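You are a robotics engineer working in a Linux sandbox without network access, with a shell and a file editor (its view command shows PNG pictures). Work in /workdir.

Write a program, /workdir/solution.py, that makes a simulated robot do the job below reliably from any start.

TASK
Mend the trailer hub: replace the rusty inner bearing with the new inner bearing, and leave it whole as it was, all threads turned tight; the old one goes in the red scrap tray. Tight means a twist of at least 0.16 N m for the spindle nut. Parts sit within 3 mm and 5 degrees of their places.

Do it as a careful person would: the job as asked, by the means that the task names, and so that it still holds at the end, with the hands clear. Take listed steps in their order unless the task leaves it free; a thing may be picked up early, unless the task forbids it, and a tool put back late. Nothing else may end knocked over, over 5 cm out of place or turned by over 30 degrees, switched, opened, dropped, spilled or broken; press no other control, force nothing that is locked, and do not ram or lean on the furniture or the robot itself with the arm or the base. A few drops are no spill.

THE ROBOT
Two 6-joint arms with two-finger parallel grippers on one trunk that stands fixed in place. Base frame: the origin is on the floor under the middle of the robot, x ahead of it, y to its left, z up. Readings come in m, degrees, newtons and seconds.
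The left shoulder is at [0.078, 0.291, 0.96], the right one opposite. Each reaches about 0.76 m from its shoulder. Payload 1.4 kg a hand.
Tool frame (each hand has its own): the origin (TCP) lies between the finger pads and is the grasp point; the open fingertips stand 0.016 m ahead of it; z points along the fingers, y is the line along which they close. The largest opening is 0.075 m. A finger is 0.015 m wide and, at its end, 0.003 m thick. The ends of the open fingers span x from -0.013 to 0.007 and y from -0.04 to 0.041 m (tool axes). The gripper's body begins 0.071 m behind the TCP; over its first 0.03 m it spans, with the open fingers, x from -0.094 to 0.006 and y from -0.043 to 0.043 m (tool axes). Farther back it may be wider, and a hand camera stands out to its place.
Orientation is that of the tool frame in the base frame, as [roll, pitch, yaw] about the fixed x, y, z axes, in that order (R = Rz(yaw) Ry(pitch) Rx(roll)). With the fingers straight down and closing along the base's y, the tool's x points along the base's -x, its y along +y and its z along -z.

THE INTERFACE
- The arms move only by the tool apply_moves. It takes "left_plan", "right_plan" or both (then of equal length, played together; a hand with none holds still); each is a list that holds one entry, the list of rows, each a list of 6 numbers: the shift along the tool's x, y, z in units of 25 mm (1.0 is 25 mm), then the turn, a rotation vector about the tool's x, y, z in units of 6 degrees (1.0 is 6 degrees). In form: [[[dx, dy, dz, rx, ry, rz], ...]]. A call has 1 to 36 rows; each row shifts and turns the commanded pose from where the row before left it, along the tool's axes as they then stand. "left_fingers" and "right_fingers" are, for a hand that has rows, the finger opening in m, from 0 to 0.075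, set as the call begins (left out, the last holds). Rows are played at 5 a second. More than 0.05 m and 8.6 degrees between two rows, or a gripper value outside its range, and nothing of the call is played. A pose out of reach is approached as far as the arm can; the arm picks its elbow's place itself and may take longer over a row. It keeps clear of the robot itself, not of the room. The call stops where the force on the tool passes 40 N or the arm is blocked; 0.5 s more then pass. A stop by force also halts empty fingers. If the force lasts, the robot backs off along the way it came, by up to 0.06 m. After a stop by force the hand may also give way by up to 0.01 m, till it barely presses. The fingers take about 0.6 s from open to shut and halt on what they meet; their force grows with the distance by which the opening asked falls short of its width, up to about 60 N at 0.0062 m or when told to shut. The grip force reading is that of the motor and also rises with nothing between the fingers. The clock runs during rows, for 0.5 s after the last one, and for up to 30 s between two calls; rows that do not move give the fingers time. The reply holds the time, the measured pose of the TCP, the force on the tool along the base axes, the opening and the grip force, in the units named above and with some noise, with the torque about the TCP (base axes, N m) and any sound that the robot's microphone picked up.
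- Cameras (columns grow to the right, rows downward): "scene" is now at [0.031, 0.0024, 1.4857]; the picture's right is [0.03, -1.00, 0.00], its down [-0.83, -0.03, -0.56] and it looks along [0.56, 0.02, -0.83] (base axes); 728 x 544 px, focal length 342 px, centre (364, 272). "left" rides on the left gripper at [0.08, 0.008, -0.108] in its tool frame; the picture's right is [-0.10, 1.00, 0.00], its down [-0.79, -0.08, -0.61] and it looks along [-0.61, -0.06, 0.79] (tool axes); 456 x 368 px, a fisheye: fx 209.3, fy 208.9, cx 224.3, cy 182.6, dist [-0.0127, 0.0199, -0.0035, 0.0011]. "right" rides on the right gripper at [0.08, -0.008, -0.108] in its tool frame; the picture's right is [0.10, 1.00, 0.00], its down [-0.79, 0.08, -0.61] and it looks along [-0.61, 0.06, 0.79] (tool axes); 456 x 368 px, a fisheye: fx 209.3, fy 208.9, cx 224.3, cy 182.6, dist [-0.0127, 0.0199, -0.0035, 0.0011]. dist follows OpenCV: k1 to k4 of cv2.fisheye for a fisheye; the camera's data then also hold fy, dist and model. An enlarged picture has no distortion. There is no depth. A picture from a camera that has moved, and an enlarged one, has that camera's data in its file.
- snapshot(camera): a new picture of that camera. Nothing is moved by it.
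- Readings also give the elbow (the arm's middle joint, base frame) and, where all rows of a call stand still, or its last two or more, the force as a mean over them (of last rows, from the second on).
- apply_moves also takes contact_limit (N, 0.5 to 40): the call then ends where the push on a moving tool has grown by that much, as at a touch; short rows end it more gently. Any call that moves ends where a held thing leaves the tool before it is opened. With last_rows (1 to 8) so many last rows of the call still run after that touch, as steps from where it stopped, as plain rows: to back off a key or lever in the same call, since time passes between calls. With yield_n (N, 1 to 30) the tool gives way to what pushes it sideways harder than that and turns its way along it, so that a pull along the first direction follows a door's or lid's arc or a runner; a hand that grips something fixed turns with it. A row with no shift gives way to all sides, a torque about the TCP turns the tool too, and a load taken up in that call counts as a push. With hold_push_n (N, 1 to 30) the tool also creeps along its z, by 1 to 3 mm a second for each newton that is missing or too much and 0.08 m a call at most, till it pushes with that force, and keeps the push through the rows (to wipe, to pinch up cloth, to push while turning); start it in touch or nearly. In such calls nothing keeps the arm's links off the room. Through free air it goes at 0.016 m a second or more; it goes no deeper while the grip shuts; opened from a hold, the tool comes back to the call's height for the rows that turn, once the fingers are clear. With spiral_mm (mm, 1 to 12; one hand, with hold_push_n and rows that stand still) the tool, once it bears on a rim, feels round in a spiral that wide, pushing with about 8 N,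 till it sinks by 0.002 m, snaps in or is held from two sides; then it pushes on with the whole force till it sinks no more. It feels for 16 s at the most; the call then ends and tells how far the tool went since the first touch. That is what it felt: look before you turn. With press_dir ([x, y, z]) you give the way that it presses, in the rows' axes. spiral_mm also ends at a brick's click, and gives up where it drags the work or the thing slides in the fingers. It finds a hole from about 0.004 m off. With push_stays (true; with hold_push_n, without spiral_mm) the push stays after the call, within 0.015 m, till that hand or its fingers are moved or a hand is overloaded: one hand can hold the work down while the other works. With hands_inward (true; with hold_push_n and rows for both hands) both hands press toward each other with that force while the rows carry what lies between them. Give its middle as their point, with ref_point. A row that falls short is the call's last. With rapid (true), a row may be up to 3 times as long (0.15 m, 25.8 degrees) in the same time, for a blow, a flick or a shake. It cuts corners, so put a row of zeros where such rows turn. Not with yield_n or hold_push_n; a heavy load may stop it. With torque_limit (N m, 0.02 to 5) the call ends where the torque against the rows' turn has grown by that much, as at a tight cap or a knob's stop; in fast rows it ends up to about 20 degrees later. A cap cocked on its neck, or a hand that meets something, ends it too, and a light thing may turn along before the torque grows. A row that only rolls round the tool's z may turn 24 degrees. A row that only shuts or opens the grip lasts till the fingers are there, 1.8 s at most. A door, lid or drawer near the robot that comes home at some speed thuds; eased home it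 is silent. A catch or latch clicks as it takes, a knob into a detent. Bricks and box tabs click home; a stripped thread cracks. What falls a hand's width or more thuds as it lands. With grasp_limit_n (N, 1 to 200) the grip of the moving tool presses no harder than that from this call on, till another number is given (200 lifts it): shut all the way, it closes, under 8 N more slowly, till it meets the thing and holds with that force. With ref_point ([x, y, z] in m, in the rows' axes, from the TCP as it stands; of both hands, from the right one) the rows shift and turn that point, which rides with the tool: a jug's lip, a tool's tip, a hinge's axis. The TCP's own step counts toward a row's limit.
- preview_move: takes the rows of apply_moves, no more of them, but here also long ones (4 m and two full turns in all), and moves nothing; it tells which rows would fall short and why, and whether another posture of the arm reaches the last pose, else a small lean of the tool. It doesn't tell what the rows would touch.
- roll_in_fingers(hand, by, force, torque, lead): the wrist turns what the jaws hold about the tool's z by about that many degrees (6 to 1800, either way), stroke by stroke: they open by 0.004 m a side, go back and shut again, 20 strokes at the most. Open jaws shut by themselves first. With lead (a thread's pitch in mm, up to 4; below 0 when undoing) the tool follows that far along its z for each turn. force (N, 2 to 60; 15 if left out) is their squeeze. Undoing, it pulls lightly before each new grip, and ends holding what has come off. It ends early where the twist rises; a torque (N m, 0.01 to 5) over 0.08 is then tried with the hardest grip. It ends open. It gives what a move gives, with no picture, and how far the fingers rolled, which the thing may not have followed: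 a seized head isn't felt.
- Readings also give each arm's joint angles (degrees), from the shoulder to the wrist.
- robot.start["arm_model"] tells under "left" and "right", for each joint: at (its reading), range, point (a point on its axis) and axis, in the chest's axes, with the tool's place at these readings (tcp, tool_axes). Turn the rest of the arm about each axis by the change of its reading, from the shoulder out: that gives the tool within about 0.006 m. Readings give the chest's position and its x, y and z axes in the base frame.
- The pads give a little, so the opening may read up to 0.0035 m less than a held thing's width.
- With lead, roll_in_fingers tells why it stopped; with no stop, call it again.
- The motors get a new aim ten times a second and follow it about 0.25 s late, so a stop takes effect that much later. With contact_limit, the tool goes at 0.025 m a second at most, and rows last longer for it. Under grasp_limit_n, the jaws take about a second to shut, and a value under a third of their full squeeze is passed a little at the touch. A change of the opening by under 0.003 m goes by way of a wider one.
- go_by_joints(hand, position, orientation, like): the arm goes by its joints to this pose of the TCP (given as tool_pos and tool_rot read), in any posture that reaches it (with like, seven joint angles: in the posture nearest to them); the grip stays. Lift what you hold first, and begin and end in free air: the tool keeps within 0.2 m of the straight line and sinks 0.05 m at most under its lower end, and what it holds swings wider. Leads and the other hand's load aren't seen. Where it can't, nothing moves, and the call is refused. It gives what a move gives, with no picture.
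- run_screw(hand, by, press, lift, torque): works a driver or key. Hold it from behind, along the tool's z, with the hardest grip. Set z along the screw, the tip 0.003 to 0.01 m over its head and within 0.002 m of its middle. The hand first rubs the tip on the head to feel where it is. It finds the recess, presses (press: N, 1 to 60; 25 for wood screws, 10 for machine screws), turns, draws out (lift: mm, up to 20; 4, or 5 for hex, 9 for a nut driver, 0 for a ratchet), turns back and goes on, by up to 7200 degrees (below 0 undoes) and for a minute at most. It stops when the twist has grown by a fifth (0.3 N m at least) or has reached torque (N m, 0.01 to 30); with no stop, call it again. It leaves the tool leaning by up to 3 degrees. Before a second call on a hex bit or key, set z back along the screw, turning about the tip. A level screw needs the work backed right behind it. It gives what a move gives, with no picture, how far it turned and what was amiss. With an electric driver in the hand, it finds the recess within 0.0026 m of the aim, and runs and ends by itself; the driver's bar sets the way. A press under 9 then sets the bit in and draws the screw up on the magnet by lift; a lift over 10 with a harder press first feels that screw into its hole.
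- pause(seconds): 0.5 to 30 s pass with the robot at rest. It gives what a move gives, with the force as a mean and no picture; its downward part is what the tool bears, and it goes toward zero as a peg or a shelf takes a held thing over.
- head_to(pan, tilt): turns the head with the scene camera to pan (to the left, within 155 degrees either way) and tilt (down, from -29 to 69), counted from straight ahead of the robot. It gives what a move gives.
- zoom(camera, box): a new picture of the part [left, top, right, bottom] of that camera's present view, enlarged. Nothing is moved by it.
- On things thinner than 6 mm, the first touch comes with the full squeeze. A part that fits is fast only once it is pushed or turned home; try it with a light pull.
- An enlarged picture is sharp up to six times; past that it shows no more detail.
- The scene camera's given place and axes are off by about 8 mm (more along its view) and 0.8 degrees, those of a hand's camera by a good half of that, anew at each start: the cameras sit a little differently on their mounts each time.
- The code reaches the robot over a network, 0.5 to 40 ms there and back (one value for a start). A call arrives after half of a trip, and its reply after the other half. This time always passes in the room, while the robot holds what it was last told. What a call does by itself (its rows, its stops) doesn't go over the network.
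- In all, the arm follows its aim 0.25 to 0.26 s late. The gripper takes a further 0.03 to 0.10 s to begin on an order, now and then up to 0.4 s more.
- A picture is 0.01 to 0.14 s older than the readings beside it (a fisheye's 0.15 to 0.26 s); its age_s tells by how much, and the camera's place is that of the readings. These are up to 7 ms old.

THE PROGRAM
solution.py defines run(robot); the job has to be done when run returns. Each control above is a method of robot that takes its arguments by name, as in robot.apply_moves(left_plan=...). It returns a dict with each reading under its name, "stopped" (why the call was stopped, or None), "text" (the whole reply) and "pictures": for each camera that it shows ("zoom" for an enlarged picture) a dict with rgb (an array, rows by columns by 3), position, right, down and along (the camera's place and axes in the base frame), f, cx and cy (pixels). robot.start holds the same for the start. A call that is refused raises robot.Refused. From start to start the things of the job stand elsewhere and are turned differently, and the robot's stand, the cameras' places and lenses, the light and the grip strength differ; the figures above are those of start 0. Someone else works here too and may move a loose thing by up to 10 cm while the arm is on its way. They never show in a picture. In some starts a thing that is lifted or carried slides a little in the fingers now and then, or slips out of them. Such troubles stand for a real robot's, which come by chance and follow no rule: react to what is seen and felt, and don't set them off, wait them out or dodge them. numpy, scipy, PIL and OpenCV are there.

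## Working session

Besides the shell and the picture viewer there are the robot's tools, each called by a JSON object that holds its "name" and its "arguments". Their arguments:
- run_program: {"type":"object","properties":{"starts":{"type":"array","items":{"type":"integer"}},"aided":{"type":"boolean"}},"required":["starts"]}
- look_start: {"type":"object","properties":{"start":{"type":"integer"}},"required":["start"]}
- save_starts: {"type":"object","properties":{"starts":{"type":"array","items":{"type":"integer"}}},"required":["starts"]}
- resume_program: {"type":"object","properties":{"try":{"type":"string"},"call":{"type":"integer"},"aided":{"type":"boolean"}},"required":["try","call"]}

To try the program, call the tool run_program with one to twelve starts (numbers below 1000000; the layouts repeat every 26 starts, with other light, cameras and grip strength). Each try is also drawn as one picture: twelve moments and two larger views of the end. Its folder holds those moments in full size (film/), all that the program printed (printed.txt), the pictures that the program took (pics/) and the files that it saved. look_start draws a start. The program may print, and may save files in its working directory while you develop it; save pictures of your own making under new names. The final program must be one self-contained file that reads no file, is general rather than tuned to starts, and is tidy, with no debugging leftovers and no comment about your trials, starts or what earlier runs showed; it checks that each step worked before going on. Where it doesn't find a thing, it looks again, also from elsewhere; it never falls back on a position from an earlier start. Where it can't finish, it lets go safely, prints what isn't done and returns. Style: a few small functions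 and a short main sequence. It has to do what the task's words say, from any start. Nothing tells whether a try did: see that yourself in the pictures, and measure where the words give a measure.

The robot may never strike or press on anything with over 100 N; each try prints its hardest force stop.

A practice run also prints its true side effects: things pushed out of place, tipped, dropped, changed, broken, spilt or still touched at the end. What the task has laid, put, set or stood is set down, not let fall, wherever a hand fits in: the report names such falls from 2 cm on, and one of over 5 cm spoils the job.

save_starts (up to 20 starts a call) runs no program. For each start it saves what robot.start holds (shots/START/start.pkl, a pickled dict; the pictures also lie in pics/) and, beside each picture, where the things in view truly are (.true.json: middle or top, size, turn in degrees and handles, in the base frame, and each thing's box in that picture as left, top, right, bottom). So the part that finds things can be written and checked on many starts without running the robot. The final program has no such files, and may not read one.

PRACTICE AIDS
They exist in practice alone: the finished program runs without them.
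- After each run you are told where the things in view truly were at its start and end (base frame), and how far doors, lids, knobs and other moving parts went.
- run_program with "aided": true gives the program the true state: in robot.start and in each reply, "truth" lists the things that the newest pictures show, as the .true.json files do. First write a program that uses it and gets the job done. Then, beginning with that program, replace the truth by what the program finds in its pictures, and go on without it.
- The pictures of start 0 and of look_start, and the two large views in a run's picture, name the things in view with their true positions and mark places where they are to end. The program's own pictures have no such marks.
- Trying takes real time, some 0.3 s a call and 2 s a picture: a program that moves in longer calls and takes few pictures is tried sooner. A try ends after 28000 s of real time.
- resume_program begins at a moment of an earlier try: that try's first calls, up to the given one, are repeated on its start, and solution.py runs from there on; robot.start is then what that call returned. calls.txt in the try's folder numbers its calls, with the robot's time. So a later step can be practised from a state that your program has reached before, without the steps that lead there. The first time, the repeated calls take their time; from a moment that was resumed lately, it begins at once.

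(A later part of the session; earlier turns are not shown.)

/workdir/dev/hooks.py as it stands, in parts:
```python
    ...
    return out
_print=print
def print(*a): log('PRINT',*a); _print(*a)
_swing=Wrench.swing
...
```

{"name": "run_program", "arguments": {"starts": [6,16], "aided": true}}

```text
start 6: the program crashed; ended at 2 s after 1 calls; force stops 0; side effects: none; picture: runs/020_start6/film.png
truly, at the start (base frame, m): new inner bearing middle [0.496, -0.043, 0.758], turned 50.0 degrees; four stud aluminum hub middle [0.54, 0.115, 0.805], turned -90.0 degrees; tall dust cap middle [0.54, 0.115, 0.843], turned -90.0 degrees; scrap top [0.435, -0.175, 0.753], turned -90.0 degrees; red scrap tray middle [0.435, -0.175, 0.761], turned -90.0 degrees; hub job board middle [0.505, 0.115, 0.748], turned -90.0 degrees; spindle stand middle [0.54, 0.115, 0.805], turned -90.0 degrees
truly, at the end (base frame, m): new inner bearing middle [0.496, -0.043, 0.758], turned 50.0 degrees; four stud aluminum hub middle [0.54, 0.115, 0.805], turned -90.0 degrees; tall dust cap middle [0.54, 0.115, 0.843], turned -90.0 degrees; scrap top [0.435, -0.175, 0.753], turned -90.0 degrees; red scrap tray middle [0.435, -0.175, 0.761], turned -90.0 degrees; hub job board middle [0.505, 0.115, 0.748], turned -90.0 degrees; spindle stand middle [0.54, 0.115, 0.805], turned -90.0 degrees
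Traceback (most recent call last):
  File "solution.py", line 955, in play
    try: return _play(s,rows,fingers,**kw)
                ~~~~~^^^^^^^^^^^^^^^^^^^^^
  File "solution.py", line 440, in play
    self.note(self.robot.apply_moves(**{self.side + '_plan': [rows[first:first + 36]]}, **limits))
              ~~~~~~~~~~~~~~~~~~~~~~^^^^^^^^^^^^^^^^^^^^^^^^^^^^^^^^^^^^^^^^^^^^^^^^^^^^^^^^^^^^^
  File "solution.py", line 945, in g
    if odd: log('   ODD',k,str(odd)[:400])
            ~~~^^^^^^^^^^^^^^^^^^^^^^^^^^^
  File "solution.py", line 927, in log
    def log(*a): print(f"{DEV['t']:6.1f}",*a,file=_LOG,flush=True)
                 ~~~~~^^^^^^^^^^^^^^^^^^^^^^^^^^^^^^^^^^^^^^^^^^^^
TypeError: print() got an unexpected keyword argument 'file'

During handling of the above exception, another exception occurred:

Traceback (most recent call last):
  File "solution.py", line 994, in run
    try: _run(Spy(robot))
         ~~~~^^^^^^^^^^^^
  File "solution.py", line 918, in run
    mend(Bench(robot))
         ~~~~~^^^^^^^
  File "solution.py", line 801, in __init__
    arm.go(at_height(arm.pose, max(.9, arm.pose[0][2])), (HOMES[arm.side], LEVEL), step=.045, fingers=.075)
    ~~~~~~^^^^^^^^^^^^^^^^^^^^^^^^^^^^^^^^^^^^^^^^^^^^^^^^^^^^^^^^^^^^^^^^^^^^^^^^^^^^^^^^^^^^^^^^^^^^^^^^^
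  File "solution.py", line 460, in go
    return self.follow([self.order_for(pose) for pose in poses], **how)
           ~~~~~~~~~~~^^^^^^^^^^^^^^^^^^^^^^^^^^^^^^^^^^^^^^^^^^^^^^^^^
  File "solution.py", line 457, in follow
    return self.play(rows, **how)
           ~~~~~~~~~^^^^^^^^^^^^^
  File "solution.py", line 958, in play
    log(f"#{DEV['n']} {h[0]} {len(rows)}r",ps(s.pose),'lag',(s.read[0]-s.command[0])*1000,'F',vec(*r[h+'_wrist_force']),'Tz',r[h+'_wrist_torque'][2],'w',s.width,r[h+'_grasp_force'],kw or '')
    ~~~^^^^^^^^^^^^^^^^^^^^^^^^^^^^^^^^^^^^^^^^^^^^^^^^^^^^^^^^^^^^^^^^^^^^^^^^^^^^^^^^^^^^^^^^^^^^^^^^^^^^^^^^^^^^^^^^^^^^^^^^^^^^^^^^^^^^^^^^^^^^^^^^^^^^^^^^^^^^^^^^^^^^^^^^^^^^^^^^^^^^^^^
  File "solution.py", line 927, in log
    def log(*a): print(f"{DEV['t']:6.1f}",*a,file=_LOG,flush=True)
                 ~~~~~^^^^^^^^^^^^^^^^^^^^^^^^^^^^^^^^^^^^^^^^^^^^
TypeError: print() got an unexpected keyword argument 'file'

start 16: the program crashed; ended at 1 s after 1 calls; force stops 0; side effects: none; picture: runs/020_start16/film.png
truly, at the start (base frame, m): new inner bearing middle [0.498, -0.132, 0.758], turned -96.0 degrees; four stud aluminum hub middle [0.44, 0.065, 0.805], turned -90.0 degrees; tall dust cap middle [0.44, 0.065, 0.843], turned -90.0 degrees; scrap top [0.382, -0.21, 0.753], turned 12.0 degrees; red scrap tray middle [0.382, -0.21, 0.761], turned 12.0 degrees; hub job board middle [0.405, 0.065, 0.748], turned -90.0 degrees; spindle stand middle [0.44, 0.065, 0.805], turned -90.0 degrees
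truly, at the end (base frame, m): new inner bearing middle [0.498, -0.132, 0.758], turned -96.0 degrees; four stud aluminum hub middle [0.44, 0.065, 0.805], turned -90.0 degrees; tall dust cap middle [0.44, 0.065, 0.843], turned -90.0 degrees; scrap top [0.382, -0.21, 0.753], turned 12.0 degrees; red scrap tray middle [0.382, -0.21, 0.761], turned 12.0 degrees; hub job board middle [0.405, 0.065, 0.748], turned -90.0 degrees; spindle stand middle [0.44, 0.065, 0.805], turned -90.0 degrees
Traceback (most recent call last):
  File "solution.py", line 955, in play
    try: return _play(s,rows,fingers,**kw)
                ~~~~~^^^^^^^^^^^^^^^^^^^^^
  File "solution.py", line 440, in play
    self.note(self.robot.apply_moves(**{self.side + '_plan': [rows[first:first + 36]]}, **limits))
              ~~~~~~~~~~~~~~~~~~~~~~^^^^^^^^^^^^^^^^^^^^^^^^^^^^^^^^^^^^^^^^^^^^^^^^^^^^^^^^^^^^^
  File "solution.py", line 945, in g
    if odd: log('   ODD',k,str(odd)[:400])
            ~~~^^^^^^^^^^^^^^^^^^^^^^^^^^^
  File "solution.py", line 927, in log
    def log(*a): print(f"{DEV['t']:6.1f}",*a,file=_LOG,flush=True)
                 ~~~~~^^^^^^^^^^^^^^^^^^^^^^^^^^^^^^^^^^^^^^^^^^^^
TypeError: print() got an unexpected keyword argument 'file'

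During handling of the above exception, another exception occurred:

Traceback (most recent call last):
  File "solution.py", line 994, in run
    try: _run(Spy(robot))
         ~~~~^^^^^^^^^^^^
  File "solution.py", line 918, in run
    mend(Bench(robot))
         ~~~~~^^^^^^^
  File "solution.py", line 801, in __init__
    arm.go(at_height(arm.pose, max(.9, arm.pose[0][2])), (HOMES[arm.side], LEVEL), step=.045, fingers=.075)
    ~~~~~~^^^^^^^^^^^^^^^^^^^^^^^^^^^^^^^^^^^^^^^^^^^^^^^^^^^^^^^^^^^^^^^^^^^^^^^^^^^^^^^^^^^^^^^^^^^^^^^^^
  File "solution.py", line 460, in go
    return self.follow([self.order_for(pose) for pose in poses], **how)
           ~~~~~~~~~~~^^^^^^^^^^^^^^^^^^^^^^^^^^^^^^^^^^^^^^^^^^^^^^^^^
  File "solution.py", line 457, in follow
    return self.play(rows, **how)
           ~~~~~~~~~^^^^^^^^^^^^^
  File "solution.py", line 958, in play
    log(f"#{DEV['n']} {h[0]} {len(rows)}r",ps(s.pose),'lag',(s.read[0]-s.command[0])*1000,'F',vec(*r[h+'_wrist_force']),'Tz',r[h+'_wrist_torque'][2],'w',s.width,r[h+'_grasp_force'],kw or '')
    ~~~^^^^^^^^^^^^^^^^^^^^^^^^^^^^^^^^^^^^^^^^^^^^^^^^^^^^^^^^^^^^^^^^^^^^^^^^^^^^^^^^^^^^^^^^^^^^^^^^^^^^^^^^^^^^^^^^^^^^^^^^^^^^^^^^^^^^^^^^^^^^^^^^^^^^^^^^^^^^^^^^^^^^^^^^^^^^^^^^^^^^^^^
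  File "solution.py", line 927, in log
    def log(*a): print(f"{DEV['t']:6.1f}",*a,file=_LOG,flush=True)
                 ~~~~~^^^^^^^^^^^^^^^^^^^^^^^^^^^^^^^^^^^^^^^^^^^^
TypeError: print() got an unexpected keyword argument 'file'
```

```bash
cd /workdir && python3 - <<'E'
s=open('dev/hooks.py').read()
s=s.replace("""def log(*a): print(f"{DEV['t']:6.1f}",*a,file=_LOG,flush=True)""","""_print=print
def log(*a): _print(f"{DEV['t']:6.1f}",*a,file=_LOG,flush=True)""").replace("_print=print\ndef print","def print")
open('dev/hooks.py','w').write(s)
E
cat src/*.py dev/hooks.py > solution.py; wc -l src/*.py
```

```text
  180 src/a_vision.py
  109 src/b_locate.py
   57 src/c_parts.py
  164 src/d_arm.py
  275 src/e_job.py
  135 src/f_main.py
  920 total
```

{"name": "run_program", "arguments": {"starts": [6], "aided": true}}

```text
start 6: the program ran to its end; ended at 322 s after 365 calls; force stops 0; side effects: none; picture: runs/021_start6/film.png
truly, at the start (base frame, m): new inner bearing middle [0.496, -0.043, 0.758], turned 50.0 degrees; four stud aluminum hub middle [0.54, 0.115, 0.805], turned -90.0 degrees; tall dust cap middle [0.54, 0.115, 0.843], turned -90.0 degrees; scrap top [0.435, -0.175, 0.753], turned -90.0 degrees; red scrap tray middle [0.435, -0.175, 0.761], turned -90.0 degrees; hub job board middle [0.505, 0.115, 0.748], turned -90.0 degrees; spindle stand middle [0.54, 0.115, 0.805], turned -90.0 degrees
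truly, at the end (base frame, m): green grease seal middle [0.539, 0.115, 0.775], turned -89.0 degrees; new inner bearing middle [0.496, -0.043, 0.758], turned 50.0 degrees; four stud aluminum hub middle [0.54, 0.272, 0.782], turned -90.0 degrees; small outer bearing middle [0.411, 0.216, 0.758], turned -82.0 degrees; gold thrust washer middle [0.411, 0.216, 0.77], turned -82.0 degrees; spindle nut middle [0.412, 0.295, 0.755], turned 0.0 degrees; red nut lock middle [0.412, 0.369, 0.755], turned -56.0 degrees; tall dust cap middle [0.505, 0.389, 0.776], turned -56.0 degrees; rusty inner bearing middle [0.54, 0.115, 0.79], turned -81.0 degrees; scrap top [0.435, -0.175, 0.753], turned -90.0 degrees; red scrap tray middle [0.435, -0.175, 0.761], turned -90.0 degrees
the spindle nut slipped from the fingers
the rusty bearing slipped from the fingers
the rusty bearing is not where it was
the rusty bearing is not where it was
the rusty bearing is not where it was
Not finished: the rusty bearing keeps going astray
```

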